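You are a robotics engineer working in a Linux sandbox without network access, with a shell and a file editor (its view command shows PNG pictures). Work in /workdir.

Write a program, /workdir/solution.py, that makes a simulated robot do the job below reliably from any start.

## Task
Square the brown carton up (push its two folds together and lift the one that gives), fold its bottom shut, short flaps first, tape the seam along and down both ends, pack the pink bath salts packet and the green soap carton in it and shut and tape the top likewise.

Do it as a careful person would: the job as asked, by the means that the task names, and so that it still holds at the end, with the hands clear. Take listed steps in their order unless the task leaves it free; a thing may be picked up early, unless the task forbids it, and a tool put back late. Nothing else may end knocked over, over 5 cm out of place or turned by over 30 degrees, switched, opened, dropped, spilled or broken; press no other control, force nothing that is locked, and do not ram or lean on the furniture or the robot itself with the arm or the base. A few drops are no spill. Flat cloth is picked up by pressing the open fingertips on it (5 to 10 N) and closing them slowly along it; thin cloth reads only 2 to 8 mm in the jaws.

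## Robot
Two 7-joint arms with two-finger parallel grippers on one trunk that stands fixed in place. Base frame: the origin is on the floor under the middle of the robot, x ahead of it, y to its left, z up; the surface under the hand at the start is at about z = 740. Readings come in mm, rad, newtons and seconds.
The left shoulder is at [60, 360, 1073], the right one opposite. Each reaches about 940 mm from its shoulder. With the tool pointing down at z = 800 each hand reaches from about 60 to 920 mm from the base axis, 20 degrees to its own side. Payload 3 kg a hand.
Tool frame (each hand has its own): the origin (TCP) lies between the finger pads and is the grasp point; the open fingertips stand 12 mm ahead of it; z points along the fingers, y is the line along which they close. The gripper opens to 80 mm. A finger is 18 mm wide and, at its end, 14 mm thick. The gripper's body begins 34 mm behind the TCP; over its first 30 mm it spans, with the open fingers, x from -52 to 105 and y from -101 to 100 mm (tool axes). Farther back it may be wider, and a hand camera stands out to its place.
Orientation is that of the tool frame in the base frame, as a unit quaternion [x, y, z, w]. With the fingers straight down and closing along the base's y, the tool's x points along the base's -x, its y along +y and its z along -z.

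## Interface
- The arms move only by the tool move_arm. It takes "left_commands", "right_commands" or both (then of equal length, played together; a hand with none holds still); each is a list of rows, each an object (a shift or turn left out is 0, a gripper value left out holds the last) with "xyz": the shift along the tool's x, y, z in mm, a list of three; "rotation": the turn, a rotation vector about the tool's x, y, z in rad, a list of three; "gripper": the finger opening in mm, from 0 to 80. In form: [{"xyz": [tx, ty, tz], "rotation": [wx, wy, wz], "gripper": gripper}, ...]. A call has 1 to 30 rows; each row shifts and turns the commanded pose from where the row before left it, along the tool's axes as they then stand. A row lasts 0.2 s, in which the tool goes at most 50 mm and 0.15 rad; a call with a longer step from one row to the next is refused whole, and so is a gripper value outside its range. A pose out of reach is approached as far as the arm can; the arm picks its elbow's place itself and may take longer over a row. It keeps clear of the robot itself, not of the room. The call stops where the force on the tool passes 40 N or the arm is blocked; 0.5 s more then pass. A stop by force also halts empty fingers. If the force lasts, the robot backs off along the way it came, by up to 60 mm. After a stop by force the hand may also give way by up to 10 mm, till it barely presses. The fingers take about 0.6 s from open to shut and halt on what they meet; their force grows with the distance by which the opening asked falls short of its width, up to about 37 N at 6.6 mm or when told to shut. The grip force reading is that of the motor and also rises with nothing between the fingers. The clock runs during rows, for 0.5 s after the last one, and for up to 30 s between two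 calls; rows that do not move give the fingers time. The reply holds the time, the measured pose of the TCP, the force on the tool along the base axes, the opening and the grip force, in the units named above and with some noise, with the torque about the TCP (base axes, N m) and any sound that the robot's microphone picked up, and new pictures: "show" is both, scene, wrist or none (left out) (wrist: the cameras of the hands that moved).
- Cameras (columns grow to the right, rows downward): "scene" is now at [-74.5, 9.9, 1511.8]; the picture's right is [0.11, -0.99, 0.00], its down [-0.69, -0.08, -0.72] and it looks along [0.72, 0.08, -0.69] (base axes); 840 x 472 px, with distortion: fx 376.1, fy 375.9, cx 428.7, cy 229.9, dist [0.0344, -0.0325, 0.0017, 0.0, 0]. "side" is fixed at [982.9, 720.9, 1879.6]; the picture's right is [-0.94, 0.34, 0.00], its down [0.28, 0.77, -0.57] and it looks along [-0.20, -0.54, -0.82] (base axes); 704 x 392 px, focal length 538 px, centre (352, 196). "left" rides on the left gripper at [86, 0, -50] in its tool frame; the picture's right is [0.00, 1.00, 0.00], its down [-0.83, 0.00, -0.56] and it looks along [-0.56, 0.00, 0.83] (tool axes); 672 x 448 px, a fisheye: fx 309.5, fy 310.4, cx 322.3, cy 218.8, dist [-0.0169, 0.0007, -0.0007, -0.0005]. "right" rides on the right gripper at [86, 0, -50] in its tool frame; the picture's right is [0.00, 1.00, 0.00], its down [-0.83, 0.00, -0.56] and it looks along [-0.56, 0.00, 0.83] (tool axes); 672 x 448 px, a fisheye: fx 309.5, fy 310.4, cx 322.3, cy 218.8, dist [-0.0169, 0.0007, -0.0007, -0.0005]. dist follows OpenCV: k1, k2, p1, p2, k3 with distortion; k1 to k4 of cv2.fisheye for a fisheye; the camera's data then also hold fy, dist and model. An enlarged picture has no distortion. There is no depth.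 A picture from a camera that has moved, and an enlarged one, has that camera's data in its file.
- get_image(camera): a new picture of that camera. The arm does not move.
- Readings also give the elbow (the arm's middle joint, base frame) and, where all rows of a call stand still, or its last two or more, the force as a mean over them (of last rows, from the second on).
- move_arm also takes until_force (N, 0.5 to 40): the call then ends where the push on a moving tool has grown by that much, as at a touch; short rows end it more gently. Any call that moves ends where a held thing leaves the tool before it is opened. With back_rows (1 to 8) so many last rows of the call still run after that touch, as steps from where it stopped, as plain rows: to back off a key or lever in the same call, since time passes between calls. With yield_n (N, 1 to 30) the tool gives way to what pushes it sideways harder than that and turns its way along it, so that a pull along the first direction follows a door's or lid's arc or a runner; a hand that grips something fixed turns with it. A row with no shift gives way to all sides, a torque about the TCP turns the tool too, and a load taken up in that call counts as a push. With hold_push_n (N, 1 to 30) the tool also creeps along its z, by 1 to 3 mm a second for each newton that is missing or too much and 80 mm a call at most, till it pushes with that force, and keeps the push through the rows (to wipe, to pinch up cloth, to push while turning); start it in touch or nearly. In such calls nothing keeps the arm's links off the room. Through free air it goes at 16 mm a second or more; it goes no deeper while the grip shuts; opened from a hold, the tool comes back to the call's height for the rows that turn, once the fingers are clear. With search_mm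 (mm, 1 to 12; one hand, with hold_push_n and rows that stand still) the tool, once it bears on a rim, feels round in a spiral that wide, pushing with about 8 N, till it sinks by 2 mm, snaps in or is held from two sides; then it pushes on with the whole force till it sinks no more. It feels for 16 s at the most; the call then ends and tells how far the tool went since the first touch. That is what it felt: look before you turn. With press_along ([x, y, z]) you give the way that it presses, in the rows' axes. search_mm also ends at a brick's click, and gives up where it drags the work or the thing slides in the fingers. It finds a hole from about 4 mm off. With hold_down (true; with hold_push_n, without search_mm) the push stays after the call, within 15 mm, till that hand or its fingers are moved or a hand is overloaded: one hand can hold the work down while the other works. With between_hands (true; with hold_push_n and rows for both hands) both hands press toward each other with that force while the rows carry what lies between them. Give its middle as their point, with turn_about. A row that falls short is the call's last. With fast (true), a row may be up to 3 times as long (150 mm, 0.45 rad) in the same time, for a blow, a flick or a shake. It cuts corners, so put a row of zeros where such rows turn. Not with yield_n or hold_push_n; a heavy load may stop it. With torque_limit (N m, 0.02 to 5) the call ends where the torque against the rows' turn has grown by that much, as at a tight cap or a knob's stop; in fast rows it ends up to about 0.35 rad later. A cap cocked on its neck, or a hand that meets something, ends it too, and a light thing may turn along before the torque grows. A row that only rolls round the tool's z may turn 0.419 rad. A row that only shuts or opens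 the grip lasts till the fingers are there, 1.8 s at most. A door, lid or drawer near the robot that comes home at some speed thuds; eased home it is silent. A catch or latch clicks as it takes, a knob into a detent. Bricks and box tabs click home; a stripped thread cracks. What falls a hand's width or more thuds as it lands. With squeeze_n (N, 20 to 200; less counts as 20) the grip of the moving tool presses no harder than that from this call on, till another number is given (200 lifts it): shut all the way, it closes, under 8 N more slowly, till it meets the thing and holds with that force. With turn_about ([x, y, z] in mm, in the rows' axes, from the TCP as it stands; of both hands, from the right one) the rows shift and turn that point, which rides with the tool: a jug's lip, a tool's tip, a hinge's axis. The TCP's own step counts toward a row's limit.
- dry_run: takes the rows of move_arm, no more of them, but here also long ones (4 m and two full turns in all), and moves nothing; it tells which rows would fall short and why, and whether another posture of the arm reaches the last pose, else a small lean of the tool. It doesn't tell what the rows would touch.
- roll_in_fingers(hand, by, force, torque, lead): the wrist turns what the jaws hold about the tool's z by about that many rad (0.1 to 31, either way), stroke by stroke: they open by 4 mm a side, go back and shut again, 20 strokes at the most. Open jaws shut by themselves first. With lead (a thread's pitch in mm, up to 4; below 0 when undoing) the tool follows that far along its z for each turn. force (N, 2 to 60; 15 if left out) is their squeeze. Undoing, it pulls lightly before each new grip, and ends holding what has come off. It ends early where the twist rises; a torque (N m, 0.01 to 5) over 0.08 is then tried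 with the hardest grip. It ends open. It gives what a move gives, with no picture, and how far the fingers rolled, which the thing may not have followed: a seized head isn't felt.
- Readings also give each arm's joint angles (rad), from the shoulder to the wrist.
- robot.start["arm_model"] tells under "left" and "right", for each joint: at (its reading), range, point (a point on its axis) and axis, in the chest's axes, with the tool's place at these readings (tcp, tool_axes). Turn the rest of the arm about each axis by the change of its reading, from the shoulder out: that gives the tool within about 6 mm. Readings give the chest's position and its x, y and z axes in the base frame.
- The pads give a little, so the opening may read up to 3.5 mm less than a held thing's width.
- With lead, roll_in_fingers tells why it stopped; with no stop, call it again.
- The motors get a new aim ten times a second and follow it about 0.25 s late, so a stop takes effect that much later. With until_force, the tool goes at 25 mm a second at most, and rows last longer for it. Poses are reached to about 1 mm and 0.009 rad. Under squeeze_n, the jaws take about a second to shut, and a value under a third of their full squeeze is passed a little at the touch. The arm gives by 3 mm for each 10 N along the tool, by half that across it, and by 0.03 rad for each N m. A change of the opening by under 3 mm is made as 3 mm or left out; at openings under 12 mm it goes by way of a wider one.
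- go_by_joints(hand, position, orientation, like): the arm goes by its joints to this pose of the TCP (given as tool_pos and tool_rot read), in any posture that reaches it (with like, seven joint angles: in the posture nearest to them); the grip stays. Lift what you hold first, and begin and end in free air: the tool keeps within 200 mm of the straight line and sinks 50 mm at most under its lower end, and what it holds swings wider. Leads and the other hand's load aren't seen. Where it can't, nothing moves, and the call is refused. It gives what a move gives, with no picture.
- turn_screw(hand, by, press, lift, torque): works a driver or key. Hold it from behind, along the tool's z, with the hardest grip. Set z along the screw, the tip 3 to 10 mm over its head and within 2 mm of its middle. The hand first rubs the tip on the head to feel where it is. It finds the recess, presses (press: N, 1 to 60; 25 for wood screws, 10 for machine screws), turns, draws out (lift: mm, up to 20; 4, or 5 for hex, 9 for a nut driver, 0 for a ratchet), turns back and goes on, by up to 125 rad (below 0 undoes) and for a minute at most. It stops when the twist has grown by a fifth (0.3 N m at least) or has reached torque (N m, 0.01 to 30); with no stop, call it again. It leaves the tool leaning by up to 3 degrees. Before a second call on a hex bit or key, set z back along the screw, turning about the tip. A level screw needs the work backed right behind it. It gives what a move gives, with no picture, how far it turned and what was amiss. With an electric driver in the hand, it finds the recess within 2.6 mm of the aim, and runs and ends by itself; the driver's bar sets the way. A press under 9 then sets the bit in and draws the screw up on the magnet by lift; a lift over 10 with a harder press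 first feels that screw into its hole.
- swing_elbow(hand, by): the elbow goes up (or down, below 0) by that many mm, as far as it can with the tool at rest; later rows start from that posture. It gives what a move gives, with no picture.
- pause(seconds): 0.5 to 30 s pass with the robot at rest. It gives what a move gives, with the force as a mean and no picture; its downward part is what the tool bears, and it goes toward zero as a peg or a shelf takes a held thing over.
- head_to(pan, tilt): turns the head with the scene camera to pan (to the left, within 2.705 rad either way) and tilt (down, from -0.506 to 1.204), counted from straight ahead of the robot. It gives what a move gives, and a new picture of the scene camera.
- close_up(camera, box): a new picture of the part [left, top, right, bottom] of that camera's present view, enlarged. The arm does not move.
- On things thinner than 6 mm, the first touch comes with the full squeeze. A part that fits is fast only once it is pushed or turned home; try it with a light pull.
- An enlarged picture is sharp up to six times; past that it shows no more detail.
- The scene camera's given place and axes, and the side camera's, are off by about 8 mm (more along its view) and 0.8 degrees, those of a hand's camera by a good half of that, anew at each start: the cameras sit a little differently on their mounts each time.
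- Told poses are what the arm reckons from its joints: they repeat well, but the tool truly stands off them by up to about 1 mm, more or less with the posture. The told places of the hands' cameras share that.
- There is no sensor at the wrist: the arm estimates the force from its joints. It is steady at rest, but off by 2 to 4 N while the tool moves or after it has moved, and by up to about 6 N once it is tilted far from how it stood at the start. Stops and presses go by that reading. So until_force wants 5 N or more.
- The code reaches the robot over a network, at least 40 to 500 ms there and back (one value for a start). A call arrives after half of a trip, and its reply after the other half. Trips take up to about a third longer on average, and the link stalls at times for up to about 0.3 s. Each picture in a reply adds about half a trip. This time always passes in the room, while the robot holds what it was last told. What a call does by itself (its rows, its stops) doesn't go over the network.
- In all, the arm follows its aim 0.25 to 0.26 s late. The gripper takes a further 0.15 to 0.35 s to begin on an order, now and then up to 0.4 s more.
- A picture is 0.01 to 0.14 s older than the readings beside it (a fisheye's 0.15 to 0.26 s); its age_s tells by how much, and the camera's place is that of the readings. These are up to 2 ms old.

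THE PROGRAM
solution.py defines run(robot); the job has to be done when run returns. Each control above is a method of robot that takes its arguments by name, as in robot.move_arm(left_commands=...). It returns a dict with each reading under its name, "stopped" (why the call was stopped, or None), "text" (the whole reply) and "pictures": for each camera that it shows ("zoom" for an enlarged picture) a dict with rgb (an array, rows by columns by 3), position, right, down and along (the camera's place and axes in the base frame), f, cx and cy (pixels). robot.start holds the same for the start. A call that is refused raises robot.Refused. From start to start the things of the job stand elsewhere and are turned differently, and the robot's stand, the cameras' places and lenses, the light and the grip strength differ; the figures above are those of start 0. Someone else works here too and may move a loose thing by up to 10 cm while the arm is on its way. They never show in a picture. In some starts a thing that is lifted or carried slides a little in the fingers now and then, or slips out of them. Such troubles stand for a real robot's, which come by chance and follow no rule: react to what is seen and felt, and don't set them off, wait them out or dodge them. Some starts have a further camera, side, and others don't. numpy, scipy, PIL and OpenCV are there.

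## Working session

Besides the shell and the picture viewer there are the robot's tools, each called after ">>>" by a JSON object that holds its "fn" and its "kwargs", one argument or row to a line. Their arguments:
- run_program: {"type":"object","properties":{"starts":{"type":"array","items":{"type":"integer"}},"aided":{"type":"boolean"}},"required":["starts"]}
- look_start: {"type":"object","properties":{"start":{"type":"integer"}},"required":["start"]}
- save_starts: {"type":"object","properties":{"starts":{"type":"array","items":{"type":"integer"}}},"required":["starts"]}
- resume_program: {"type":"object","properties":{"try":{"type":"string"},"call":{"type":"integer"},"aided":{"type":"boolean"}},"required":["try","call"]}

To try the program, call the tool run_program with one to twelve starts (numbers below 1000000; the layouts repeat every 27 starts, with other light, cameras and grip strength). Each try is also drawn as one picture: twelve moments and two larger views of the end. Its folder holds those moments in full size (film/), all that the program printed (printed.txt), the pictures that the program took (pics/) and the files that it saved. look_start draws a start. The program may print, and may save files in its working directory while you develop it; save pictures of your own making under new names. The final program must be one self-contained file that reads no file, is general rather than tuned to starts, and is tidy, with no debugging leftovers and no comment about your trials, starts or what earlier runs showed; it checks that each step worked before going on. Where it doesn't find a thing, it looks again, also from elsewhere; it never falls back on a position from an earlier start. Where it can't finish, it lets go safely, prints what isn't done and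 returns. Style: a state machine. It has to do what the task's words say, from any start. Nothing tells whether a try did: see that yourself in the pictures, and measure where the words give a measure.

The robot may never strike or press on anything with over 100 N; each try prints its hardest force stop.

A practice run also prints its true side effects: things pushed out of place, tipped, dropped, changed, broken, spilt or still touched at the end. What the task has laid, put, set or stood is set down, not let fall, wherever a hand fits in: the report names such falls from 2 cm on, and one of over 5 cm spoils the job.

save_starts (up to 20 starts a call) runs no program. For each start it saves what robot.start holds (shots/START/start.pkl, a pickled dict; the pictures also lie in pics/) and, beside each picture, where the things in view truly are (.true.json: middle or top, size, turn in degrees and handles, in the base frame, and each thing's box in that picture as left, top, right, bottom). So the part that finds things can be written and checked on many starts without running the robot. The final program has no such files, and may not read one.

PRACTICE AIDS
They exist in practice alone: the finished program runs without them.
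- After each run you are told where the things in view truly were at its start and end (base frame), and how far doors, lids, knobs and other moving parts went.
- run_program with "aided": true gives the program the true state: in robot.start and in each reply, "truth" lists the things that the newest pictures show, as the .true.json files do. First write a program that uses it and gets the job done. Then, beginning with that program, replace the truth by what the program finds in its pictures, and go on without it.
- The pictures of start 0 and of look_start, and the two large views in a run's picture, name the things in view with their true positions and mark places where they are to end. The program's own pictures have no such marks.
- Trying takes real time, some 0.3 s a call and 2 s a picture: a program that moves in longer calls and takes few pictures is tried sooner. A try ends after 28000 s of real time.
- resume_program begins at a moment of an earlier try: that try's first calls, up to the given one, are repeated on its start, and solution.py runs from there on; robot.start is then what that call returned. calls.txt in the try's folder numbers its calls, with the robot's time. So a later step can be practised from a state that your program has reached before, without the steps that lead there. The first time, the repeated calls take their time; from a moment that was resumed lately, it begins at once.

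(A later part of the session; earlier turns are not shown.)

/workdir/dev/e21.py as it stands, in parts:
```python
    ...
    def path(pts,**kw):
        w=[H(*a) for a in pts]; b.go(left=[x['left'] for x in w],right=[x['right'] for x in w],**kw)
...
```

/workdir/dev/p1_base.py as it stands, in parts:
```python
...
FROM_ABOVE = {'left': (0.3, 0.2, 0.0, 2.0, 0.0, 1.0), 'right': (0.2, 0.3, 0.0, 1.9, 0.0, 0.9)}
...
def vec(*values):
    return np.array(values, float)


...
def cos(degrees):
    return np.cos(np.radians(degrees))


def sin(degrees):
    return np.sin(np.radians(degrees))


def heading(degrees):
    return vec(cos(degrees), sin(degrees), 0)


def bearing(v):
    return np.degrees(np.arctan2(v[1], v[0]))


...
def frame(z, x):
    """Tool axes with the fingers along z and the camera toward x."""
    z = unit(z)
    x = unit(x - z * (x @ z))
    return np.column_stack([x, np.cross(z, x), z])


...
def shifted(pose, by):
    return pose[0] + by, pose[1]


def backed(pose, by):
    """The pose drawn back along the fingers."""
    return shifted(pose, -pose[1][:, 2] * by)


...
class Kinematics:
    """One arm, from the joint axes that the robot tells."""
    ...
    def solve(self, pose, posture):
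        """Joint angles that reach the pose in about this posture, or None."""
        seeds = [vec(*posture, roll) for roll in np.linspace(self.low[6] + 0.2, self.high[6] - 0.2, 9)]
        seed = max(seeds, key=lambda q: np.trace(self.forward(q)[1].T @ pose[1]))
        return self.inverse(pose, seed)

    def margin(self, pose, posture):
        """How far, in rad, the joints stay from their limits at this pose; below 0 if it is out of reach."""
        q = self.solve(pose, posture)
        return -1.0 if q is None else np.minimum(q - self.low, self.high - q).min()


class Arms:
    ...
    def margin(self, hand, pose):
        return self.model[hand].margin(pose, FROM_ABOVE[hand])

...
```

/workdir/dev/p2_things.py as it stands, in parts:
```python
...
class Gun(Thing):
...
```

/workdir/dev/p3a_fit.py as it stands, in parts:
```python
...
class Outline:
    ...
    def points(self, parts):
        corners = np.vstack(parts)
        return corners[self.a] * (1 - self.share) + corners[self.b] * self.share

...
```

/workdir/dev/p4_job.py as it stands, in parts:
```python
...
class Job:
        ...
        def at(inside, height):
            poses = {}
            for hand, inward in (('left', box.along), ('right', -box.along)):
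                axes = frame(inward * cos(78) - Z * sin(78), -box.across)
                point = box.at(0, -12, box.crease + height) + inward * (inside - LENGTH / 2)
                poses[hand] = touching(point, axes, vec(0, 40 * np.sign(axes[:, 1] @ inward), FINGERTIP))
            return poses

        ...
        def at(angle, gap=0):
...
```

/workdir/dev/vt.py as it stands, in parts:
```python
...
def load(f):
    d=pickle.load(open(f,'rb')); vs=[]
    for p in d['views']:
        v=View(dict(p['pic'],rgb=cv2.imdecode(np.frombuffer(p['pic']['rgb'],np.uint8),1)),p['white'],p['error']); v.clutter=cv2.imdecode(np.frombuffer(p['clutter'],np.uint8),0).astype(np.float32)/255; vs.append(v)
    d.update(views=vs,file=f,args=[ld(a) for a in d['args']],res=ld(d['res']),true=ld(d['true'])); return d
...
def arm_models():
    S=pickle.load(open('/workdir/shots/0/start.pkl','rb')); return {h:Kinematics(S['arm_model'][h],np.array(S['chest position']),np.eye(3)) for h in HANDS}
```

```bash
cd /workdir/dev; sed -n 1,330p p4_job.py
```

```text
# ---------------------------------------------------------------- the job

class Job:
    """A state machine: each state does one step, checks it and names the next state."""

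    PACKING_TILT = 10       # keeps the hand's camera over the carton's wall
    SHORTEST_LEG = 30       # of the tape, down an end

    def __init__(self, robot):
        self.arms = Arms(robot)
        self.sight = Sight(self.arms)
        self.room = self.carton = self.gun = self.gun_home = None
        self.flat_spot = self.across_spot = self.ahead_spot = self.border = None
        self.packets = {}                           # those not yet packed, by name
        self.packed = {}
        self.sealed = set()                         # the lies of the carton in which its upper seam was taped
        self.carried = None                         # name of the packet in the left hand
        self.packet_hold = self.gun_hold = None     # poses of held things in the tool's frame
        self.failed = None                          # the state that last ran into trouble

    def run(self, state='survey'):
        visits = Counter()
        while state and visits[state] < 8:
            visits[state] += 1
            try:
                state = getattr(self, state)()
            except Trouble as trouble:
                print(f'{state}: {trouble}')
                if state != 'recover':
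                    self.failed = state
                state = 'recover'
        if state:
            self.give_up()
        else:
            print('The carton is packed, and taped at the bottom and the top.')

    def look(self, **expected):
        """Finds the carton anew, which should be as it was but for the changes given."""
        self.carton = self.sight.find('carton', replace(self.carton, **expected))
        return self.carton

    def check(self, lies, **expected):
        if self.look(**expected).lie not in lies:
            raise Trouble('the carton does not lie as it should')
        return self.carton

    def find_packet(self, name):
        self.packets[name] = self.sight.find(name, self.packets[name])
        return self.packets[name]

    # ---- getting ready

    def survey(self):
        self.arms.park()
        self.room = self.sight.survey()
        seen, near, far = self.sight.seen, self.room.near, self.room.far
        self.carton, self.gun, self.gun_home = seen['carton'], seen['gun'], seen['gun']
        self.packets = {name: seen[name] for name in PACKETS}
        y = max(np.vstack(self.gun.parts())[:, 1].max() + 310, -200)
        self.flat_spot = Thing(max(near + 130, min(self.carton.x, 690, far - 150)), y, ACROSS)
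        x = max(near + 100, min(620, far - 160))
        self.across_spot = Thing(x, min(max(y + 75, -125 + 1.3 * (x - 620)), -60), ACROSS)
        x = max(near + 135, min(680, far - 190))
        self.ahead_spot = Thing(x, np.clip(max(y + 75, -130 - 1.2 * (x - 640)), -130, -70), AHEAD)
        self.border = max(self.flat_spot.y + 350, self.across_spot.y + 230)     # the hands need the table to its right
        return 'clear_space'

    def clear_space(self):
        """Sets packets that are in the hands' way, or hard to reach, aside."""
        for name in sorted(self.packets, key=lambda n: self.packets[n].x):
            if self.find_packet(name).parts()[0][:, 1].min() < self.border - 5 or not self.packing_grasp(name):
                if grasp := self.any_grasp(name):
                    self.pick(name, grasp)
                    self.put_aside()
                    return 'clear_space'
        return 'place_flat'

    def grasp(self, name, camera, tilt, lean=0, offset=0):
        """The left hand's pose on a packet, its opening and its lean, if that is in reach and clear."""
        packet = self.packets[name]
        opening = min(80, packet.size[1] + 18)
        axes = frame(-Z, packet.along * camera) @ rot(Y, tilt) @ rot(X, lean)
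        lowest = TABLE + 4 + (opening / 2 + 14) * sin(abs(lean)) + 9 * sin(tilt)
        tip = lowest if lean else max(lowest, TABLE + packet.size[2] - 16 - 0.25 * max(0, tilt - 10))
        pose = packet.at(offset, z=tip - axes[2, 2] * FINGERTIP), axes
        fingers = block((-9, 9), np.outer((-1, 1), opening / 2 + vec(0, 14)).ravel(), (0, FINGERTIP))
        body = block((-25, 25), range(-100, 101, 20), (-34, -100))
        points = np.vstack(placed([fingers, body, block((50, 80, 113), (-13, 13), (-47, -85))], pose))
        if any(other.distance(points) < 3 for n, other in (*self.packets.items(), ('carton', self.carton.bulk())) if n != name):
            return None
        return (pose, opening, lean) if self.within_reach('left', pose) else None

    def packing_grasp(self, name):
        packet = self.packets[name]
        cameras = sorted((1, -1), key=lambda camera: camera * packet.along[0])
        return next(filter(None, (self.grasp(name, camera, self.PACKING_TILT) for camera in cameras)), None)

    def any_grasp(self, name):
        ways = [(camera, tilt, lean, offset) for camera in (1, -1) for tilt in (0, 10, 25, 40)
                for lean in (0, 9, -9, 17, -17, 24, -24) for offset in (0, 18, -18)
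                if 79 * sin(abs(lean)) < self.packets[name].size[2] - 7]
        ways.sort(key=lambda w: w[1] + 3 * abs(w[2]) + abs(w[3]) + 5 * w[0] * self.packets[name].along[0])
        return next(filter(None, (self.grasp(name, *way) for way in ways)), None)

    def pick(self, name, grasp):
        """Takes a packet up in the left hand."""
        arms, packet, (pose, opening, lean) = self.arms, self.packets[name], grasp
        over = backed(pose, 80)
        arms.swing(FROM_ABOVE, left=((over[0] - X * 30) * (1, 1, 0) + Z * (TABLE + 230), pose[1]), opening=opening)
        arms.go(left=[over, backed(pose, 50)])
        arms.go(left=pose, step=12, until_force=14)
        width = arms.grip('left', 0, squeeze=20)
        if not -8 < width - packet.size[1] < 4 + 35 * sin(abs(lean)):
            raise Trouble(f'the fingers did not close on the {name} packet')
        self.carried, self.packet_hold = name, within(pose, packet.pose)
        arms.go(left=backed(pose, 20), step=10, loaded=True)

    def carrying(self, spot, bottom, flip):
        """The hand's pose that has the carried packet level over a spot, its underside at this height."""
        middle = spot.at(z=bottom + self.packets[self.carried].size[2] / 2)
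        return touching(middle, rot(Z, spot.yaw + flip) @ self.packet_hold[1].T, self.packet_hold[0])

    def put_aside(self):
        """Sets the carried packet down on a free place to the left, from which it is easy to take."""
        arms, name, packet = self.arms, self.carried, self.packets[self.carried]
        others = [p for n, p in self.packets.items() if n != name]
        spots = [replace(packet, x=x, y=y, yaw=0) for x in np.arange(self.room.near + 75, 790, 145)
                 for y in np.arange(self.border + 40, max(self.room.left - 50, self.border + 41), 20)]
        spot = min(spots, key=lambda s: s.apart(packet) + s.y
                   + 100 * sum(max(0, 35 - o.distance(s.parts()[0]), 120 - o.apart(s)) for o in others))
        place, axes = arms.pose('left')
        flip = max((0, 180), key=lambda f: min(0.4, arms.margin('left', self.carrying(spot, TABLE, f)))
                   + 0.01 * self.carrying(spot, TABLE, f)[1][:, 0] @ axes[:, 0])
        arms.go(left=(place + vec(-15, 8, 45), axes), step=20)
        arms.swing(FROM_ABOVE, left=self.carrying(spot, max(TABLE + 60, place[2]), flip), step=30)
        arms.go(left=self.carrying(spot, TABLE + 15, flip), step=25, rest=1)
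        arms.lower('left', self.carrying(spot, TABLE + 1, flip), 18)
        arms.grip('left', min(80, packet.size[1] + 18))
        self.packets[name], self.carried = spot, None
        arms.raise_hands(110, 'left')
        arms.park('left')

    def place_flat(self):
        """Slides the flat carton, under the right hand's fingertips, to where both hands have room."""
        arms, spot, flat = self.arms, self.flat_spot, self.check(('flat',))
        if flat.is_at(spot, 15, 6):
            return 'square'

        def on(sheet, z):
            return sheet.at(35, z=z + FINGERTIP), frame(-Z, -sheet.across)

        arms.swing(FROM_ABOVE, right=on(flat, TABLE + 120), opening=80)
        arms.go(right=on(flat, TABLE + 25))
        arms.go(right=on(flat, TABLE + 7), step=6, rest=1)
        arms.go(right=on(spot, TABLE + 7), step=15, turn=0.07, rest=1, loaded=True)
        arms.raise_hands(120, 'right')
        arms.park('right')
        self.carton = flat.moved(spot)
        return 'place_flat'

    # ---- squaring

    def square(self):
        """Pushes the two folds together and lifts the right one, then bends the tube past square."""
        arms, tube = self.arms, self.carton
        along, across = tube.along, tube.across
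        opened = 0 if tube.lie == 'flat' else tube.corner
        fold = tube.at(-(LENGTH + WIDTH * cos(opened)) / 2)
        left_part, right_part = vec(-9, 0, 9), vec(-9, 0, 4)

        def opening_up(angle, lift, push):
            tilt = min(bearing(vec(LENGTH + WIDTH * cos(angle), WIDTH * sin(angle))) + lift, 27)
            lean = rot(across, -tilt)
            height = 0.5 + 3 * cos(tilt) + 15 * sin(tilt)
            wall = 0 if angle < 15 else np.clip(((height - 4) * cos(angle) - 4) / sin(angle), -4, 2)
            other = fold + Z * 4 + rot(across, -lift) @ (along * (LENGTH + WIDTH * cos(angle)) + Z * WIDTH * sin(angle))
            return {'left': touching(fold + along * (wall + push / 2) + Z * height, lean @ frame(-Z, -along), left_part),
                    'right': touching(other + lean @ along * (3 * sin(angle) - push / 2),
                                      lean @ frame(-Z, along), right_part)}

        def bending(angle):
            left, right = opening_up(90, 1, 0).values()
            rise = along * (LENGTH * (1 - cos(angle)) + 4) + Z * LENGTH * sin(angle)
            return {'left': touching(left[0] + left[1] @ left_part + rise, rot(across, -min(angle, 20)) @ left[1], left_part),
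                    'right': touching(right[0] + right[1] @ right_part, rot(across, 0.7 * angle) @ right[1], right_part)}

        def beside(gap, height=0):
            left, right = opening_up(2, -0.8, -2 * gap).values()
            return {'left': shifted(left, Z * height), 'right': (vec(*right[0][:2], TABLE + 13 + height), right[1])}

        if tube.lie == 'flat':
            arms.swing(FROM_ABOVE, **beside(12, 150), opening=50)
            arms.go(**beside(12, 20))
            arms.go(**beside(12), step=8, rest=1)
            arms.go(**beside(-6), step=4, rest=2)
            for stage in ((2, 4, 8), (2, 5, 8), (8, 4, 8)):
                arms.go(**opening_up(*stage), step=8, turn=0.04, rest=2, loaded=True)
        else:
            arms.swing(FROM_ABOVE, **{h: shifted(p, Z * 170) for h, p in opening_up(opened, 0, -120).items()}, opening=50)
            arms.follow([opening_up(opened, 0, -gap) for gap in (80, 0)], step=15)
        stages = [stage for stage in ((20, 2, 4), (40, 1, 2), (60, 1, 0)) if stage[0] > opened] + [(80, 1, 0)]
        arms.follow([opening_up(*stage) for stage in stages], step=8, turn=0.04, rest=1, loaded=True)
        arms.follow([bending(a) for a in (5, 15, 25, 35, 45, 54)], step=10, turn=0.05, rest=2, loaded=True)
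        arms.follow([bending(a) for a in (45, 30, 15, 5, 1)], step=10, turn=0.05, rest=1, loaded=True)
        left, right = arms.pose('left'), arms.pose('right')
        arms.go(left=[shifted(left, -along * 35 + Z * 15), shifted(left, -along * 90 + Z * 230)],
                right=[shifted(right, along * 45 + Z * 20), shifted(right, along * 90 + Z * 130)], step=25)
        arms.park()
        middle = fold + along * (LENGTH / 2 + 15)
        if abs(self.check(('lying',), x=middle[0], y=middle[1], lie='lying', corner=90).corner - 90) > 12:
            raise Trouble('the carton did not stay square')
        return 'stand_up'

    def stand_up(self):
        """Takes the tube by its end walls and stands it on its top flaps."""
        arms, tube, spot = self.arms, self.carton, self.across_spot
        toward_bottom, over_middle = 12, 45

        def holding(point, yaw, roll, gap):
            along = heading(yaw)
            return {h: touching(point - inward * (END + gap), rot(-along, roll) @ frame(inward, Z), vec(0, 0, FINGERTIP))
                    for h, inward in (('left', along), ('right', -along))}

        start = tube.at(0, -toward_bottom, TABLE + SIDE + over_middle)
        goal = spot.at(0, over_middle, TABLE + FLAP + HEIGHT / 2 + toward_bottom + 2)
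        arms.swing(FROM_SIDE, **holding(start + Z * 170, tube.yaw, -20, 80), opening=30)
        arms.go(**holding(start, tube.yaw, -20, 30))
        arms.go(**holding(start, tube.yaw, -20, -4), step=6, rest=2)
        arms.follow([holding(start + (goal - start) * f + Z * 60, tube.yaw + wrap(spot.yaw - tube.yaw) * f, -20 + 90 * f, -4)
                     for f in (0, 0.25, 0.5, 0.75, 1)], step=20, loaded=True)
        arms.go(**holding(goal, spot.yaw, 70, -3), step=10, rest=1, loaded=True)
        arms.go(**holding(goal, spot.yaw, 70, 30), step=8, loaded=True)
        arms.go(**holding(goal + Z * 200, spot.yaw, 0, 90))
        arms.park()
        self.carton = Carton(spot.x, spot.y, spot.yaw, 'down')
        return 'fold_short'

    # ---- flaps

    def bring(self, spot):
        """Has the standing carton at a spot. Returns it as it is seen there."""
        lie = self.carton.lie
        for _ in range(3):
            if self.check((lie,)).is_at(spot, 35, 10):
                return self.carton
            self.steer(spot)
        raise Trouble('the carton does not go to its place')

    def steer(self, spot):
        """Slides and turns the carton to a spot by a long flap, pinched in the right hand."""
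        arms, box = self.arms, self.carton
        tilt = rot(-box.along, box.long[0])
        point = box.at(0, -(WIDTH + BOARD) / 2, box.crease) + tilt @ Z * (FLAP - 13)

        def along_the_way(share, axes):
            turn = rot(Z, wrap(spot.yaw - box.yaw) * share)
            return box.at() + (spot.at() - box.at()) * share + turn @ (point - box.at()), turn @ axes

        axes = max((tilt @ frame(-Z, box.along * side) for side in (-1, 1)),
                   key=lambda axes: min(arms.margin('right', along_the_way(share, axes)) for share in (0, 0.5, 1)))
        pose = point, axes
        arms.swing(FROM_ABOVE, right=shifted(backed(pose, 50), Z * 60), opening=45)
        arms.go(right=[backed(pose, 50), pose], step=15)
        if not 1 < arms.grip('right', 0, squeeze=20) < 8:
            raise Trouble('the fingers did not close on the flap')
        arms.go(right=[along_the_way(f, axes) for f in np.linspace(0, 1, 9)[1:]], step=12, turn=0.08, rest=1, loaded=True)
        arms.grip('right', 45)
        pose = backed(arms.pose('right'), 50)
        arms.go(right=[pose, shifted(pose, Z * 60)])
        arms.park('right')
        self.carton = box.moved(spot)

    def fold_short(self):
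        """Bends both short flaps far into the carton, so that they stay about level."""
        arms, box = self.arms, self.bring(self.across_spot)

        def at(inside, height):
            poses = {}
            for hand, inward in (('left', box.along), ('right', -box.along)):
                axes = frame(inward * cos(78) - Z * sin(78), -box.across)
                point = box.at(0, -12, box.crease + height) + inward * (inside - LENGTH / 2)
                poses[hand] = touching(point, axes, vec(0, 40 * np.sign(axes[:, 1] @ inward), FINGERTIP))
            return poses

        outside = -35 + FLAP * sin(min(*box.short, 0))
        arms.swing(FROM_ABOVE, **at(outside, 130), opening=80)
        arms.go(**at(outside, 46))
        arms.follow([at(*p) for p in ((10, 42), (22, 25), (28, 8), (28, -5), (27, -20), (22, -28), (16, -33), (11, -35))],
                    step=7, rest=8)
        arms.follow([at(*p) for p in ((27, -20), (29, 0), (29, 40))], step=12, loaded=True)
        arms.go(**at(10, 140))
        arms.park()
        if min(self.look(short=(85, 85)).short) < 65:
            raise Trouble('a short flap did not stay folded')
        return 'fold_long'

    def fold_long(self):
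        """Folds both long flaps down on the short ones. They spring about halfway back."""
        arms, box = self.arms, self.bring(self.ahead_spot)
        tips = np.array([(-9, 0, 9), (-6, 0, 12), (6, 0, 12)], float)

        def at(angle, gap=0):
            poses = {}
            for hand, inward in (('left', -box.across), ('right', box.across)):
                axes = pitched(inward, 30)
                outward, up = Z * sin(angle) - inward * cos(angle), inward * sin(angle) + Z * cos(angle)
                height = tips @ axes.T @ outward
                weight = np.exp((height.min() - height) / 1.5)
                contact = weight @ tips @ axes.T / weight.sum()
                crease = box.at(z=box.crease + 1) - inward * WIDTH / 2
                poses[hand] = crease + up * (45 - contact @ up) + outward * (BOARD + gap - height.min()), axes
            return poses

        start = min(*box.long, 30)
        arms.swing(FROM_SIDE, **{h: shifted(p, Z * 110) for h, p in at(start, 50).items()}, opening=40)
        arms.go(**at(start, 25))
        arms.follow([at(a) for a in (*np.arange(start, 88, 15), 91)], step=8, rest=1)
        arms.follow([at(70), at(50), at(30), at(30, 40)], step=15, loaded=True)
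        arms.raise_hands(110, *HANDS)
        arms.park()
        if min(self.look(long=(47, 47)).long) < 30:
            raise Trouble('a long flap did not stay folded')
        return 'take_gun'

    def spread(self, toward, reach, flap, angle):
        """Bends two opposite flaps outward, with a hand inside each."""
        arms, box = self.arms, self.carton
```

```bash
cd /workdir/dev; sed -n 330,640p p4_job.py
```

```text
        def at(bent, height=0):
            poses = {}
            for hand, inward in (('left', toward), ('right', -toward)):
                point = box.at(z=box.crease + height) - inward * reach + (Z * cos(bent) - inward * sin(bent)) * (flap - 23)
                poses[hand] = touching(point, pitched(inward, 68, camera_up=False), vec(8, 0, 10))
            return poses

        arms.swing(FROM_ABOVE, **at(0, 130), opening=0)
        arms.follow([at(-22, 50), at(-22)], step=20)
        arms.follow([at(a) for a in (0, angle / 3, 2 * angle / 3, angle)], step=8, rest=1)
        arms.follow([at(angle / 2), at(0), at(0, 130)], step=20, loaded=True)
        arms.park()

    # ---- taping

    def on_handle(self, gun, camera, tilt):
        """The right hand's pose on a gun's handle: its camera toward the nose (1) or the tail (-1), leaning to the tail."""
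        place, axes = gun.pose
        return place + axes @ GUN_GRASP, frame(gun.along * sin(tilt) - Z * cos(tilt), gun.along * camera)

    def within_reach(self, hand, pose):
        outward = heading(bearing(pose[0] - self.arms.model[hand].points[0]))
        return all(self.arms.margin(hand, probe) > 0.15 for probe in (shifted(pose, outward * 15), pose, backed(pose, 80)))

    def take_gun(self):
        """Takes the gun by its handle; the other way round, to lay it right first, if it lies awkwardly."""
        arms = self.arms
        self.gun = self.sight.find('gun', self.gun)
        ways = [(camera, tilt) for camera in (-1, 1) for tilt in (0, 6, 12)]
        way = next((way for way in ways
                    if all(self.within_reach('right', self.on_handle(gun, *way)) for gun in (self.gun, self.gun_home))), None)
        if not way:
            raise Trouble('there is no way to take the gun')
        pose = self.on_handle(self.gun, *way)
        arms.swing(FROM_ABOVE, right=shifted(backed(pose, 80), Z * 100 - X * 30), opening=55)
        arms.go(right=[backed(pose, 80), backed(pose, 50)])
        arms.go(right=pose, step=15, rest=1, until_force=14)
        if not 19 < arms.grip('right', 0) < 25:
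            raise Trouble('the fingers did not close on the handle')
        self.gun_hold = within(pose, self.gun.pose)
        arms.go(right=shifted(pose, Z * 50), step=8, loaded=True)
        return 'tape_far_end' if way[0] < 0 and self.carton.lie not in self.sealed else 'return_gun'

    def gun_and_hand(self):
        return placed(self.gun.shape, self.gun_hold) + hand_parts(22)

    def wielding(self, run, height, dip, aside=0):
        """The hand's pose that has the roller this far from the carton's middle toward the robot
        and over its lid, the gun's nose dipped."""
        box, (origin, axes) = self.carton, self.gun_hold
        nose, up = box.along * cos(dip) - Z * sin(dip), box.along * sin(dip) + Z * cos(dip)
        return touching(box.at(-run, aside, box.lid + height),
                        np.column_stack([nose, up, np.cross(nose, up)]) @ axes.T, origin + axes @ GUN_ROLLER)

    def beside_carton(self, run):
        return self.wielding(run, TABLE + 60 - self.carton.lid, 70, -210)

    def holding_shut(self, height):
        """The left hand's pose with a fingertip on each long flap, at this height over the lid."""
        box = self.carton
        return touching(box.at(-25, 0, box.lid + height), pitched(box.along, 76, camera_up=False), vec(6, 0, FINGERTIP))

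    def holding_down(self, height):
        """The left hand's pose on the lid's far half, out of the right arm's way."""
        box = self.carton
        return touching(box.at(45, 12, box.lid + height), pitched(heading(box.yaw - 75), 50), vec(-7, 0, 11))

    def roller_place(self):
        """Where the roller is: toward the robot from the carton's middle, aside, and over the lid."""
        box, roller = self.carton, placed(placed([GUN_ROLLER], self.gun_hold), self.arms.pose('right'))[0]
        return (roller - box.at(z=box.lid)) @ rot(Z, box.yaw) * (-1, 1, 1)

    def tape_far_end(self):
        """Holds the long flaps shut, and runs the roller up the far end and on to the lid."""
        arms, gun, wall, grasped = self.arms, self.wielding, END + ROLLER_RADIUS, self.gun_hold
        arms.swing(FROM_SIDE, self.gun_and_hand(), right=self.beside_carton(-50), step=30, turn=0.11, rest=2)
        origin, axes = self.gun_hold = self.sight.in_hand('right', 'gun', self.gun, grasped, (5, 4, 4))
        slide, tilt = within(grasped, self.gun_hold)
        if np.linalg.norm(slide) > 14 or Rotation.from_matrix(tilt).magnitude() > np.radians(6):
            raise Trouble('the gun has slid in the fingers')
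        self.check((self.carton.lie,))
        arms.swing(FROM_ABOVE, left=self.holding_shut(130), opening=56)
        arms.go(left=self.holding_shut(55))
        arms.go(left=self.holding_shut(-7), step=8, rest=1)
        arms.go(right=[gun(-wall - 22, -62, 90, -125), gun(-wall - 20, -62, 90)], step=25, rest=1)
        arms.go(right=gun(12 - wall, -62, 90), step=5, rest=2)
        arms.go(right=[gun(12 - wall, 0, 90), gun(10 - wall, 21, 90), gun(-96, 21, 90)], step=5, loaded=True)
        for height in (11, 8, 5, 2):
            arms.go(right=gun(-96, height, 90), step=4, rest=1, loaded=True)
            if self.roller_place()[2] > height + 1.5:      # the lid bears the roller, and so tells where it is
                self.gun_hold = origin + axes[:, 0] * (self.roller_place()[2] - ROLLER_RADIUS), axes
                return 'tape_seam'
        raise Trouble('the roller does not meet the lid')

    def tape_seam(self):
        """Runs the roller along the seam; the left hand gives way and takes hold again behind it."""
        arms, gun, box = self.arms, self.wielding, self.carton
        arms.go(right=[gun(-96, 9, 90), gun(-65, 9, 90)], step=5, rest=1, loaded=True)
        arms.go(left=[shifted(self.holding_shut(65), -box.along * 35),
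                      shifted(self.holding_shut(120), box.across * 200 - box.along * 40)])
        arms.go(right=gun(-20, 9, 90), step=10, rest=1, loaded=True)
        self.carton = self.sight.glimpse(replace(box, long=(90, 90), short=(90, 90)),
                                         placed(self.gun_and_hand(), arms.pose('right')))
        arms.go(right=[gun(40, 7.5, 45), gun(85, 5, 5)], step=10, turn=0.1, rest=1, loaded=True)
        arms.swing(FROM_ABOVE, left=self.holding_down(55), opening=40)
        arms.go(left=self.holding_down(15))
        arms.go(left=self.holding_down(-8), step=5, rest=1)
        return 'tape_near_end'

    def tape_near_end(self):
        """Runs the roller down the near end. That nudges the carton, and so tells where its wall is."""
        arms, gun, wall = self.arms, self.wielding, END + ROLLER_RADIUS
        arms.go(right=[gun(wall + 6, 5, 5), gun(wall + 6, -9, 5)], step=6, loaded=True)
        arms.go(right=[gun(wall - 5, -9, 5), gun(wall - 7, -40, 8), gun(wall - 9, -66, 15)], step=4, rest=1, loaded=True)
        self.carton = self.carton.moved(Thing(*self.carton.at(wall - self.roller_place()[0])[:2], self.carton.yaw))
        return 'cut_tape'

    def cut_tape(self):
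        """Tips the gun up until its blade meets the wall."""
        arms, gun, wall = self.arms, self.wielding, END + ROLLER_RADIUS
        cutting = END + BLADE @ vec(cos(56), sin(56))
        arms.go(right=[gun(wall + 5, -66, 18), gun(wall + 5, -57, 40), gun(cutting + 8, -57, 56)], step=12, turn=0.1, loaded=True)
        arms.go(right=gun(cutting - 5, -57, 56), step=3, rest=2, loaded=True)
        arms.go(right=gun(cutting + 20, -52, 56), step=12, loaded=True)
        arms.go(right=[gun(cutting + 20, -30, 75, -60), gun(cutting + 15, -30, 80, -130), self.beside_carton(0)], step=30)
        arms.go(left=[self.holding_down(40), shifted(self.holding_down(110), (self.carton.across - self.carton.along) * 100)])
        return 'return_gun'

    def return_gun(self):
        arms, (place, axes), (origin, held) = self.arms, self.gun_home.pose, self.gun_hold
        home = touching(place, axes @ held.T, origin)
        arms.swing(FROM_ABOVE, self.gun_and_hand(), right=shifted(home, Z * 55), step=30, turn=0.11)
        arms.go(right=shifted(home, Z * 25), step=25, rest=1)
        arms.lower('right', home, 20)
        arms.grip('right', 55)
        self.gun_hold, self.gun = None, self.gun_home
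        arms.go(right=[backed(home, 80), shifted(backed(home, 80), Z * 70 - X * 30)])
        arms.park()
        return 'check_tape'

    def check_tape(self):
        """Measures the tape, and sees that the gun is back in its place."""
        box = self.check((self.carton.lie,))
        if box.lie not in self.sealed and min(box.long) > 70:
            near, seam, far = self.sight.tape(box)
            print(f'tape: {seam:.0f} mm along the seam, {near:.0f} and {far:.0f} mm down the ends')
            if seam > LENGTH - 10 and min(near, far) >= self.SHORTEST_LEG:
                self.sealed.add(box.lie)
        self.gun = self.sight.find('gun', self.gun)
        if box.lie not in self.sealed or not self.gun_is_home():
            return 'take_gun'
        return 'turn_over' if box.lie == 'down' else None

    def gun_is_home(self):
        return self.gun_hold is None and self.gun.is_at(self.gun_home, 25, 12) and not self.gun.plate_up

    # ---- packing

    def turn_over(self):
        """Takes the carton by its long walls and turns it the right way up."""
        arms, box = self.arms, self.carton
        spot = Thing(max(self.room.near + 130, self.across_spot.x), self.ahead_spot.y, box.yaw)
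        below_middle = 20

        def holding(where, z, roll, pitch, gap):
            edge = -6 if roll < -90 else 6      # the tip's edge that it rocks on when pitched
            point = where.at(z=z) + rot(where.across, roll) @ Z * edge
            return {h: touching(point - inward * (SIDE + gap),
                                rot(np.cross(Z, inward), pitch) @ rot(where.across, roll) @ frame(inward, Z),
                                vec(edge, 0, FINGERTIP))
                    for h, inward in (('left', -where.across), ('right', where.across))}

        start = box.crease - HEIGHT / 2 - below_middle
        goal = replace(box, lie='up').crease - HEIGHT / 2 + below_middle + 1
        high = TABLE + 185
        arms.swing(FROM_SIDE, **holding(box, start + 200, -135, 0, 80), opening=70)
        arms.follow([holding(box, start + 120, -180, 0, 50), holding(box, start, -180, 13, 25)])
        arms.go(**holding(box, start, -180, 13, -4.5), step=6, rest=2)
        arms.follow([holding(box, start + 25, -180, 13, -4.5), holding(box, high, -180, 0, -4.5)], step=15, loaded=True)
        arms.follow([holding(Thing(box.x + (spot.x - box.x) * f, box.y + (spot.y - box.y) * f, box.yaw), high, -180 + 180 * f, 0, -4.5)
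                     for f in np.linspace(0, 1, 7)[1:]], step=20, loaded=True)
        arms.follow([holding(spot, goal + 40, 0, 13, -4.5), holding(spot, goal, 0, 13, -4)], step=12, rest=1, loaded=True)
        arms.go(**holding(spot, goal, 0, 13, 25), step=8, loaded=True)
        arms.go(**holding(spot, goal + 220, 0, 30, 90))
        arms.park()
        self.carton = Carton(spot.x, spot.y, spot.yaw, 'up')
        return 'open_long'

    def open_long(self):
        """Spreads the long flaps, to let the hand in."""
        box = self.bring(self.ahead_spot if self.carton.apart(self.ahead_spot) > 90 else replace(self.carton, yaw=AHEAD))
        self.spread(-box.across, WIDTH / 2, FLAP, 55)
        if max(self.look(long=(-27, -27)).long) > -15:
            raise Trouble('a long flap did not stay spread')
        return 'open_short'

    def open_short(self):
        box = self.bring(self.across_spot)
        self.spread(box.along, LENGTH / 2, FLAP - BOARD, 28)
        if max(self.look(short=(-10, -10)).short) > 5:
            raise Trouble('a short flap did not stay spread')
        return 'pack'

    def pack(self):
        """Lays the pink packet on the bottom and the green one on it."""
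        if not self.packets:
            return 'fold_short'
        arms, name = self.arms, next(iter(self.packets))
        self.bring(self.across_spot)
        packet = self.find_packet(name)
        grasp = self.packing_grasp(name)
        if not grasp:
            self.make_room(name)
            return 'pack'
        self.pick(name, grasp)
        hold = self.sight.in_hand('left', name, packet, self.packet_hold, (8, 1.5, 2))
        if np.linalg.norm(hold[0] - self.packet_hold[0]) > 8:
            raise Trouble(f'the {name} packet is not held by its middle')
        box = self.check(('up',))
        spot = Thing(*box.at(0, 13)[:2], box.yaw + 90)
        flip = min((0, 180), key=lambda f: self.carrying(spot, TABLE, f)[1][:, 0] @ box.across)
        bottom = TABLE + BOARD + sum(packed.size[2] for packed in self.packed.values()) + (2 if self.packed else 7)
        above = box.crease + FLAP + 15
        arms.raise_hands(above - TABLE - 20, 'left')
        arms.swing(FROM_ABOVE, left=self.carrying(spot, above, flip), step=30, rest=1)
        arms.go(left=self.carrying(spot, bottom + 100, flip), step=20)
        arms.lower('left', self.carrying(spot, bottom, flip), 12)
        arms.grip('left', packet.size[1] + 14)
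        arms.go(left=self.carrying(spot, above, flip), step=20)
        self.carried = None
        arms.park('left')
        if not self.note_packed(name):
            raise Trouble(f'the {name} packet is not seen in the carton')
        return 'pack'

    def make_room(self, name):
        """Moves a packet that cannot be packed from where it lies, and if need be the carton first."""
        if not self.any_grasp(name):
            self.bring(replace(self.across_spot, y=self.across_spot.y - 100))
        if not (grasp := self.any_grasp(name)):
            raise Trouble(f'there is no way to take the {name} packet')
        self.pick(name, grasp)
        self.put_aside()

    def note_packed(self, name):
        if self.carton.lie == 'up' and self.sight.lies_inside(name, self.carton):
            self.packed[name] = self.packets.pop(name)
        return name in self.packed

    # ---- trouble

    def recover(self):
        """Lets go, and takes the job up again from what is then seen."""
        self.let_go()
        if self.failed == 'survey':
            return 'survey'
        box = self.look()
        if box.lie == 'flat':
            return 'clear_space'
        if box.lie == 'lying':
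            return 'stand_up' if abs(box.corner - 90) <= 12 else 'square'
        if self.failed == 'pack':
            self.note_packed(next(iter(self.packets)))
        return {'stand_up': 'fold_short', 'fold_long': 'fold_short' if max(box.long) < 30 else 'fold_long',
                **dict.fromkeys(('take_gun', 'tape_far_end', 'tape_seam', 'tape_near_end', 'cut_tape', 'return_gun'), 'check_tape'),
                'turn_over': 'turn_over' if box.lie == 'down' else 'open_long'}.get(self.failed, self.failed)

    def let_go(self):
        """Puts down what the hands still hold, and takes them out of the way."""
        arms = self.arms
        if self.carried and arms.grip('left', 0, squeeze=20) < 10:
            self.carried = None
        if self.gun_hold and arms.grip('right', 0) < 10:
            self.gun_hold = None
        if self.carried:
            arms.raise_hands(max(0, TABLE + 220 - arms.pose('left')[0][2]), 'left')
            self.put_aside()
        self.draw_back('left')
        if self.gun_hold:
            self.free_gun()
            self.return_gun()
        self.draw_back('right')

    def draw_back(self, hand):
        arms = self.arms
        if not arms.is_parked(hand):
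            arms.grip(hand, min(80, arms.opening(hand) + 20))
            place, axes = pose = backed(arms.pose(hand), 40)
            arms.go(**{hand: [pose, (vec(*place[:2], max(place[2], 1060)), axes)]}, step=25)
        arms.park(hand)

    def free_gun(self):
        """Takes the gun off the carton's ends, and up."""
        pose, (run, aside, height) = self.arms.pose('right'), self.roller_place()
        if abs(aside) < SIDE + 30 and abs(run) > END - 10:
            pose = shifted(pose, -self.carton.along * np.sign(run) * 20)
        self.arms.go(right=[pose, shifted(pose, Z * max(0, 70 - height))], step=20)

    def give_up(self):
        try:
            self.let_go()
        except Trouble as trouble:
            print(f'letting go: {trouble}')
        steps = {'squaring the carton': self.carton and self.carton.lie in ('down', 'up'),
                 'shutting and taping the bottom': 'down' in self.sealed,
                 **{f'packing the {name} packet': name in self.packed for name in PACKETS},
                 'shutting and taping the top': 'up' in self.sealed,
                 'putting the tape gun back': self.gun is None or self.gun_is_home()}
        print('Not done: ' + ', '.join(step for step, done in steps.items() if not done) + '.')
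```

```bash
cd /workdir/dev; cat lay.py; cat > g1.py <<'EOF'
from vt import *
M=arm_models()['right']
def guns():
    out={}
    for s in range(27):
        T=json.load(open(glob.glob(f'/workdir/shots/{s}/pics/*scene*.true.json')[0]))
        T=T if isinstance(T,list) else T['things']
        g=next((t for t in T if t['name'].startswith('red')),None)
        if g: out[s]=Gun(g['centre'][0],g['centre'][1],g['yaw'])
    return out
if __name__=='__main__':
  for s,g in guns().items():
    S=pickle.load(open(f'/workdir/shots/{s}/start.pkl','rb')); M=Kinematics(S['arm_model']['right'],np.array(S['chest position']),np.array(S['chest axes']))
    row=[]
    for gx in (-40,-50):
      for tilt in (0,6,12):
        place,axes=g.pose; p=(place+axes@vec(gx,-16.5,-3),frame(g.along*sin(tilt)-Z*cos(tilt),-g.along))
        out=heading(bearing(p[0]-M.points[0]))
        row.append('%5.2f/%5.2f/%5.2f'%tuple(M.margin(q,FROM_ABOVE['right']) for q in (p,shifted(p,out*15),backed(p,80))))
    print(s,'%.0f %.0f %.0f r%.0f'%(g.x,g.y,g.yaw,np.linalg.norm((g.at()-M.points[0])[:2])),' '.join(row[:3]),'|',row[3])
EOF
python3 g1.py
```

```text
exec(open('/workdir/dev/off.py').read())
import json
tiles=[]
for s in range(27):
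    S=pickle.load(open(f'/workdir/shots/{s}/start.pkl','rb')); T={}
    for c in S['pictures']:
        j=json.load(open(f'/workdir/shots/{s}/pics/000_{c}.true.json'))
        for t in (j if isinstance(j,list) else j.get('things',j.get('truth'))): T[t['name']]=t
    cam=S['pictures']['scene']; k=4.5
    xs,ys=np.meshgrid(1150-np.arange(180)*k,500-np.arange(290)*k,indexing='ij')
    uv=project(cam,np.c_[xs.ravel(),ys.ravel(),np.full(xs.size,740)]).astype(np.float32)
    im=cv2.remap(cam['rgb'],uv[:,0].reshape(xs.shape),uv[:,1].reshape(xs.shape),cv2.INTER_LINEAR).copy()
    px=lambda x,y:(int((500-y)/k),int((1150-x)/k))
    for y,col in((360,(0,0,255)),(-360,(255,0,0))): cv2.circle(im,px(60,y),int(805/k),col,1)
    cv2.putText(im,str(s),(2,175),0,0.6,(255,255,0),2); tiles.append(im)
    o=[s]
    for n in('pink bath salts packet','green soap carton'):
        t=T.get(n)
        if t is None: o.append('?'); continue
        v=V(*t['centre'][:2])-V(60,360); a=(t['yaw']-np.degrees(np.arctan2(v[1],v[0]))+90)%180-90
        o.append('r%.0f a%.0f'%(np.linalg.norm(v),a))
    print(*o,'side' in S['pictures'],end=' | ')
tiles+=[tiles[0]*0]*3
cv2.imwrite('/tmp/m.png',np.vstack([np.hstack(tiles[i:i+5]) for i in range(0,30,5)])[:,:,::-1])
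1 671 -532 36 r635  1.02/ 0.99/ 1.11  1.03/ 1.00/ 1.04  0.97/ 1.00/ 0.99 |  1.03/ 1.00/ 1.08
2 744 -586 10 r720  0.85/ 0.81/ 1.00  0.88/ 0.84/ 1.06  0.90/ 0.86/ 1.10 |  0.87/ 0.83/ 1.03
3 736 -423 6 r679  0.98/ 0.94/ 1.14  1.00/ 0.97/ 1.07  0.84/ 0.88/ 0.94 |  1.00/ 0.97/ 1.14
4 794 -436 10 r738  0.82/ 0.78/ 0.98  0.86/ 0.82/ 1.04  0.88/ 0.84/ 1.07 |  0.85/ 0.81/ 1.00
7 687 -602 31 r672  0.93/ 0.90/ 1.09  0.95/ 0.92/ 1.12  0.96/ 0.93/ 1.15 |  0.95/ 0.91/ 1.11
8 767 -630 26 r757  0.70/ 0.64/ 0.85  0.73/ 0.68/ 0.90  0.76/ 0.71/ 0.94 |  0.72/ 0.67/ 0.87
10 798 -484 -1 r748  0.80/ 0.76/ 0.96  0.84/ 0.80/ 1.02  0.87/ 0.83/ 1.06 |  0.83/ 0.79/ 0.99
11 747 -393 8 r688  0.96/ 0.92/ 1.12  0.98/ 0.95/ 1.10  0.86/ 0.89/ 0.96 |  0.98/ 0.95/ 1.14
12 775 -534 16 r736  0.81/ 0.76/ 0.96  0.84/ 0.80/ 1.01  0.86/ 0.82/ 1.06 |  0.83/ 0.79/ 0.98
16 753 -522 -6 r712  0.90/ 0.87/ 1.06  0.93/ 0.90/ 1.12  0.90/ 0.92/ 0.99 |  0.93/ 0.89/ 1.09
18 624 -537 14 r591  0.92/ 0.97/ 0.88  0.86/ 0.91/ 0.80  0.76/ 0.79/ 0.73 |  0.89/ 0.94/ 0.85
20 645 -495 14 r600  0.94/ 1.00/ 0.90  0.88/ 0.92/ 0.81  0.75/ 0.78/ 0.74 |  0.91/ 0.97/ 0.87
21 789 -429 20 r732  0.83/ 0.78/ 0.98  0.86/ 0.82/ 1.04  0.88/ 0.84/ 1.08 |  0.85/ 0.81/ 1.00
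23 722 -407 1 r664  1.02/ 0.98/ 1.11  0.96/ 0.99/ 0.99  0.80/ 0.83/ 0.89 |  1.04/ 1.01/ 1.07
24 736 -569 25 r708  0.86/ 0.82/ 1.02  0.89/ 0.85/ 1.06  0.90/ 0.87/ 1.09 |  0.88/ 0.84/ 1.03
25 741 -604 -17 r723  0.88/ 0.84/ 1.03  0.91/ 0.87/ 1.09  0.92/ 0.89/ 1.01 |  0.90/ 0.86/ 1.06
26 707 -585 6 r685  0.94/ 0.91/ 1.10  0.97/ 0.93/ 1.14  0.92/ 0.95/ 1.02 |  0.96/ 0.93/ 1.12
```

```bash
cd /workdir/dev; cat > g1.py <<'EOF'
from vt import *
def things(s):
    T={}
    for f in glob.glob(f'/workdir/shots/{s}/pics/*.true.json'):
        j=json.load(open(f))
        for t in (j if isinstance(j,list) else j.get('things',j.get('truth'))): T[t['name']]=t
    return T
def guns():
    out={}
    for s in range(27):
        g=next((t for n,t in things(s).items() if n.startswith('red')),None)
        if g: out[s]=Gun(g['centre'][0],g['centre'][1],g['yaw'])
    return out
if __name__=='__main__':
  for s,g in guns().items():
    S=pickle.load(open(f'/workdir/shots/{s}/start.pkl','rb')); M=Kinematics(S['arm_model']['right'],np.array(S['chest position']),np.array(S['chest axes']))
    row=[]
    if np.linalg.norm((g.at()-M.points[0])[:2])<750: continue
    for gx in (-40,-50):
      for tilt in (0,6,12):
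        place,axes=g.pose; p=(place+axes@vec(gx,-16.5,-3),frame(g.along*sin(tilt)-Z*cos(tilt),-g.along))
        out=heading(bearing(p[0]-M.points[0]))
        row.append('%5.2f/%5.2f/%5.2f'%tuple(M.margin(q,FROM_ABOVE['right']) for q in (p,shifted(p,out*15),backed(p,80))))
    print(s,'%.0f %.0f %.0f r%.0f'%(g.x,g.y,g.yaw,np.linalg.norm((g.at()-M.points[0])[:2])),' '.join(row[:3]),'|',row[3],S['chest position'])
  print(sorted(set(range(27))-set(guns())))
EOF
python3 g1.py; python3 - <<'EOF'
import pickle,numpy as np
S=pickle.load(open('/workdir/shots/0/start.pkl','rb')); print(S['arm_model']['right'])
EOF
```

```text
8 767 -630 26 r757  0.70/ 0.64/ 0.85  0.73/ 0.68/ 0.90  0.76/ 0.71/ 0.94 |  0.72/ 0.67/ 0.87 [-0.0, 0.1, 1072.9]
[0, 5, 6, 9, 13, 14, 15, 17, 19, 22]
{'at': [0.18605, 0.03264, 0.08482, 2.25619, -0.00367, 0.85312, 0.27367], 'range': [[-2.86234, 2.86234], [-1.72788, 1.72788], [-2.86234, 2.86234], [0.10472, 3.03687], [-2.86234, 2.86234], [-0.57596, 3.12414], [-3.64774, 2.07694]], 'point': [[60.0, -360.0, 0.0], [60.0, -360.0, 0.0], [70.1, -358.1, 315.8], [149.6, -336.0, 313.2], [480.4, -243.6, 122.7], [480.4, -243.6, 122.7], [565.1, -219.9, 15.7]], 'axis': [[0.0, 0.0, 1.0], [-0.1849, 0.9828, 0.0], [0.0321, 0.006, 0.9995], [-0.2675, 0.9635, 0.0028], [0.7252, 0.2033, -0.6578], [-0.2699, 0.9629, 0.0], [-0.0003, -0.0001, -1.0]], 'slides': [False, False, False, False, False, False, False], 'tcp': [565.1, -219.9, -84.3], 'tool_axes': [[-1.0, 0.0003, 0.0003], [0.0003, 1.0, -0.0001], [-0.0003, -0.0001, -1.0]]}
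```

```bash
cd /workdir; ls runs | tail -30; grep -H "find gun" runs/04[4-9]*/log.txt runs/05*/log.txt | awk -F: '!s[$1]++' | cut -c1-140
```

```text
034_start2
035_start2
036_start2
037_start2
038_start2
039_start2
040_start2
041_start2
042_start2
043_start2
044_start0
044_start1
044_start8
045_start1
046_start1
047_start0
047_start4
047_start5
048_start4
049_start13
049_start14
049_start15
049_start17
049_start19
049_start22
049_start6
049_start9
050_start4
051_start9
052_start4
runs/045_start1/log.txt:   #16 find gun 672,-531 y36.1 q0.83 views2 | d 0.9,0.5,0.1
runs/046_start1/log.txt:   #202 find gun 673,-530 y35.9 q0.84  | d 0.7,0.1,-0.1
runs/047_start0/log.txt:   #17 find gun 881,-519 y31.1 q0.75 views2 
runs/047_start4/log.txt:   #17 find gun 795,-436 y10.1 q0.78 views2 
runs/047_start5/log.txt:   #17 find gun 783,-601 y-8.1 q0.74 views2 
runs/049_start13/log.txt:   #17 find gun 834,-625 y17.1 q0.78 views2 
runs/049_start14/log.txt:   #17 find gun 763,-559 y17.7 q0.77 views2 
runs/049_start15/log.txt:   #17 find gun 718,-501 y-3.1 q0.76 views2 
runs/049_start17/log.txt:   #17 find gun 800,-558 y-4.3 q0.71 views2 
runs/049_start19/log.txt:   #18 find gun 776,-455 y-1.4 q0.73 views2 
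runs/049_start22/log.txt:   #17 find gun 795,-625 y9.7 q0.78 views2 
runs/049_start6/log.txt:   #17 find gun 646,-536 y9.9 q0.79 views2 | d 1.9,0.4,-0.1
runs/049_start9/log.txt:   #17 find gun 827,-615 y28.6 q0.78 views2 
runs/050_start4/log.txt:   #362 find gun 797,-434 y10.2 q0.77  
runs/052_start4/log.txt:   #374 find gun 797,-436 y9.8 q0.78  
```

```bash
cd /workdir/dev; cat >> g1.py <<'EOF'
EOF
python3 - <<'EOF'
import sys; sys.path.insert(0,'/workdir/dev')
from vt import *
M=arm_models()['right']
for g in (Gun(881,-519,31),Gun(834,-625,17),Gun(827,-615,28.6),Gun(795,-625,9.7)):
  print(g)
  for gx in (-40,-50):
    row=[]
    for tilt in (0,6,12,18):
        place,axes=g.pose; p=(place+axes@vec(gx,-16.5,-3),frame(g.along*sin(tilt)-Z*cos(tilt),-g.along))
        out=heading(bearing(p[0]-M.points[0]))
        row.append('%5.2f/%5.2f/%5.2f/%5.2f'%tuple(M.margin(q,FROM_ABOVE['right']) for q in (p,shifted(p,out*8),shifted(p,out*15),backed(p,80))))
    print('  ',gx,' | '.join(row), M.solve(p,FROM_ABOVE['right']))
EOF
```

```text
Gun(x=881, y=-519, yaw=31, plate_up=False)
   -40 -1.00/-1.00/-1.00/-1.00 | -1.00/-1.00/-1.00/ 0.55 |  0.42/ 0.29/-1.00/ 0.67 |  0.48/ 0.43/ 0.36/ 0.73 [-0.32  1.24  0.09  0.93  0.22  0.77 -0.98]
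   -50 -1.00/-1.00/-1.00/-1.00 |  0.36/-1.00/-1.00/ 0.61 |  0.47/ 0.40/ 0.29/ 0.70 |  0.52/ 0.48/ 0.43/ 0.76 [-0.33  1.2   0.09  1.01  0.23  0.74 -1.  ]
Gun(x=834, y=-625, yaw=17, plate_up=False)
   -40  0.39/-1.00/-1.00/ 0.57 |  0.51/ 0.45/ 0.38/ 0.70 |  0.57/ 0.53/ 0.49/ 0.78 |  0.61/ 0.58/ 0.54/ 0.84 [-0.42  1.12  0.04  1.18  0.29  0.63 -0.92]
   -50  0.47/ 0.39/-1.00/ 0.63 |  0.56/ 0.51/ 0.46/ 0.74 |  0.61/ 0.57/ 0.54/ 0.81 |  0.64/ 0.61/ 0.58/ 0.86 [-0.43  1.09  0.04  1.23  0.3   0.6  -0.94]
Gun(x=827, y=-615, yaw=28.6, plate_up=False)
   -40  0.42/ 0.27/-1.00/ 0.59 |  0.51/ 0.45/ 0.38/ 0.70 |  0.56/ 0.52/ 0.47/ 0.76 |  0.59/ 0.56/ 0.52/ 0.81 [-0.46  1.13  0.08  1.13  0.28  0.71 -1.13]
   -50  0.47/ 0.40/-1.00/ 0.64 |  0.55/ 0.50/ 0.44/ 0.73 |  0.59/ 0.55/ 0.51/ 0.79 |  0.62/ 0.59/ 0.55/ 0.83 [-0.47  1.11  0.08  1.18  0.29  0.69 -1.14]
Gun(x=795, y=-625, yaw=9.7, plate_up=False)
   -40  0.65/ 0.61/ 0.58/ 0.80 |  0.70/ 0.67/ 0.64/ 0.87 |  0.74/ 0.71/ 0.69/ 0.93 |  0.76/ 0.73/ 0.71/ 0.97 [-0.43  0.97  0.03  1.46  0.33  0.46 -0.86]
   -50  0.68/ 0.65/ 0.62/ 0.83 |  0.73/ 0.70/ 0.68/ 0.90 |  0.76/ 0.74/ 0.71/ 0.95 |  0.78/ 0.76/ 0.74/ 0.99 [-0.44  0.95  0.04  1.51  0.33  0.44 -0.87]
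```

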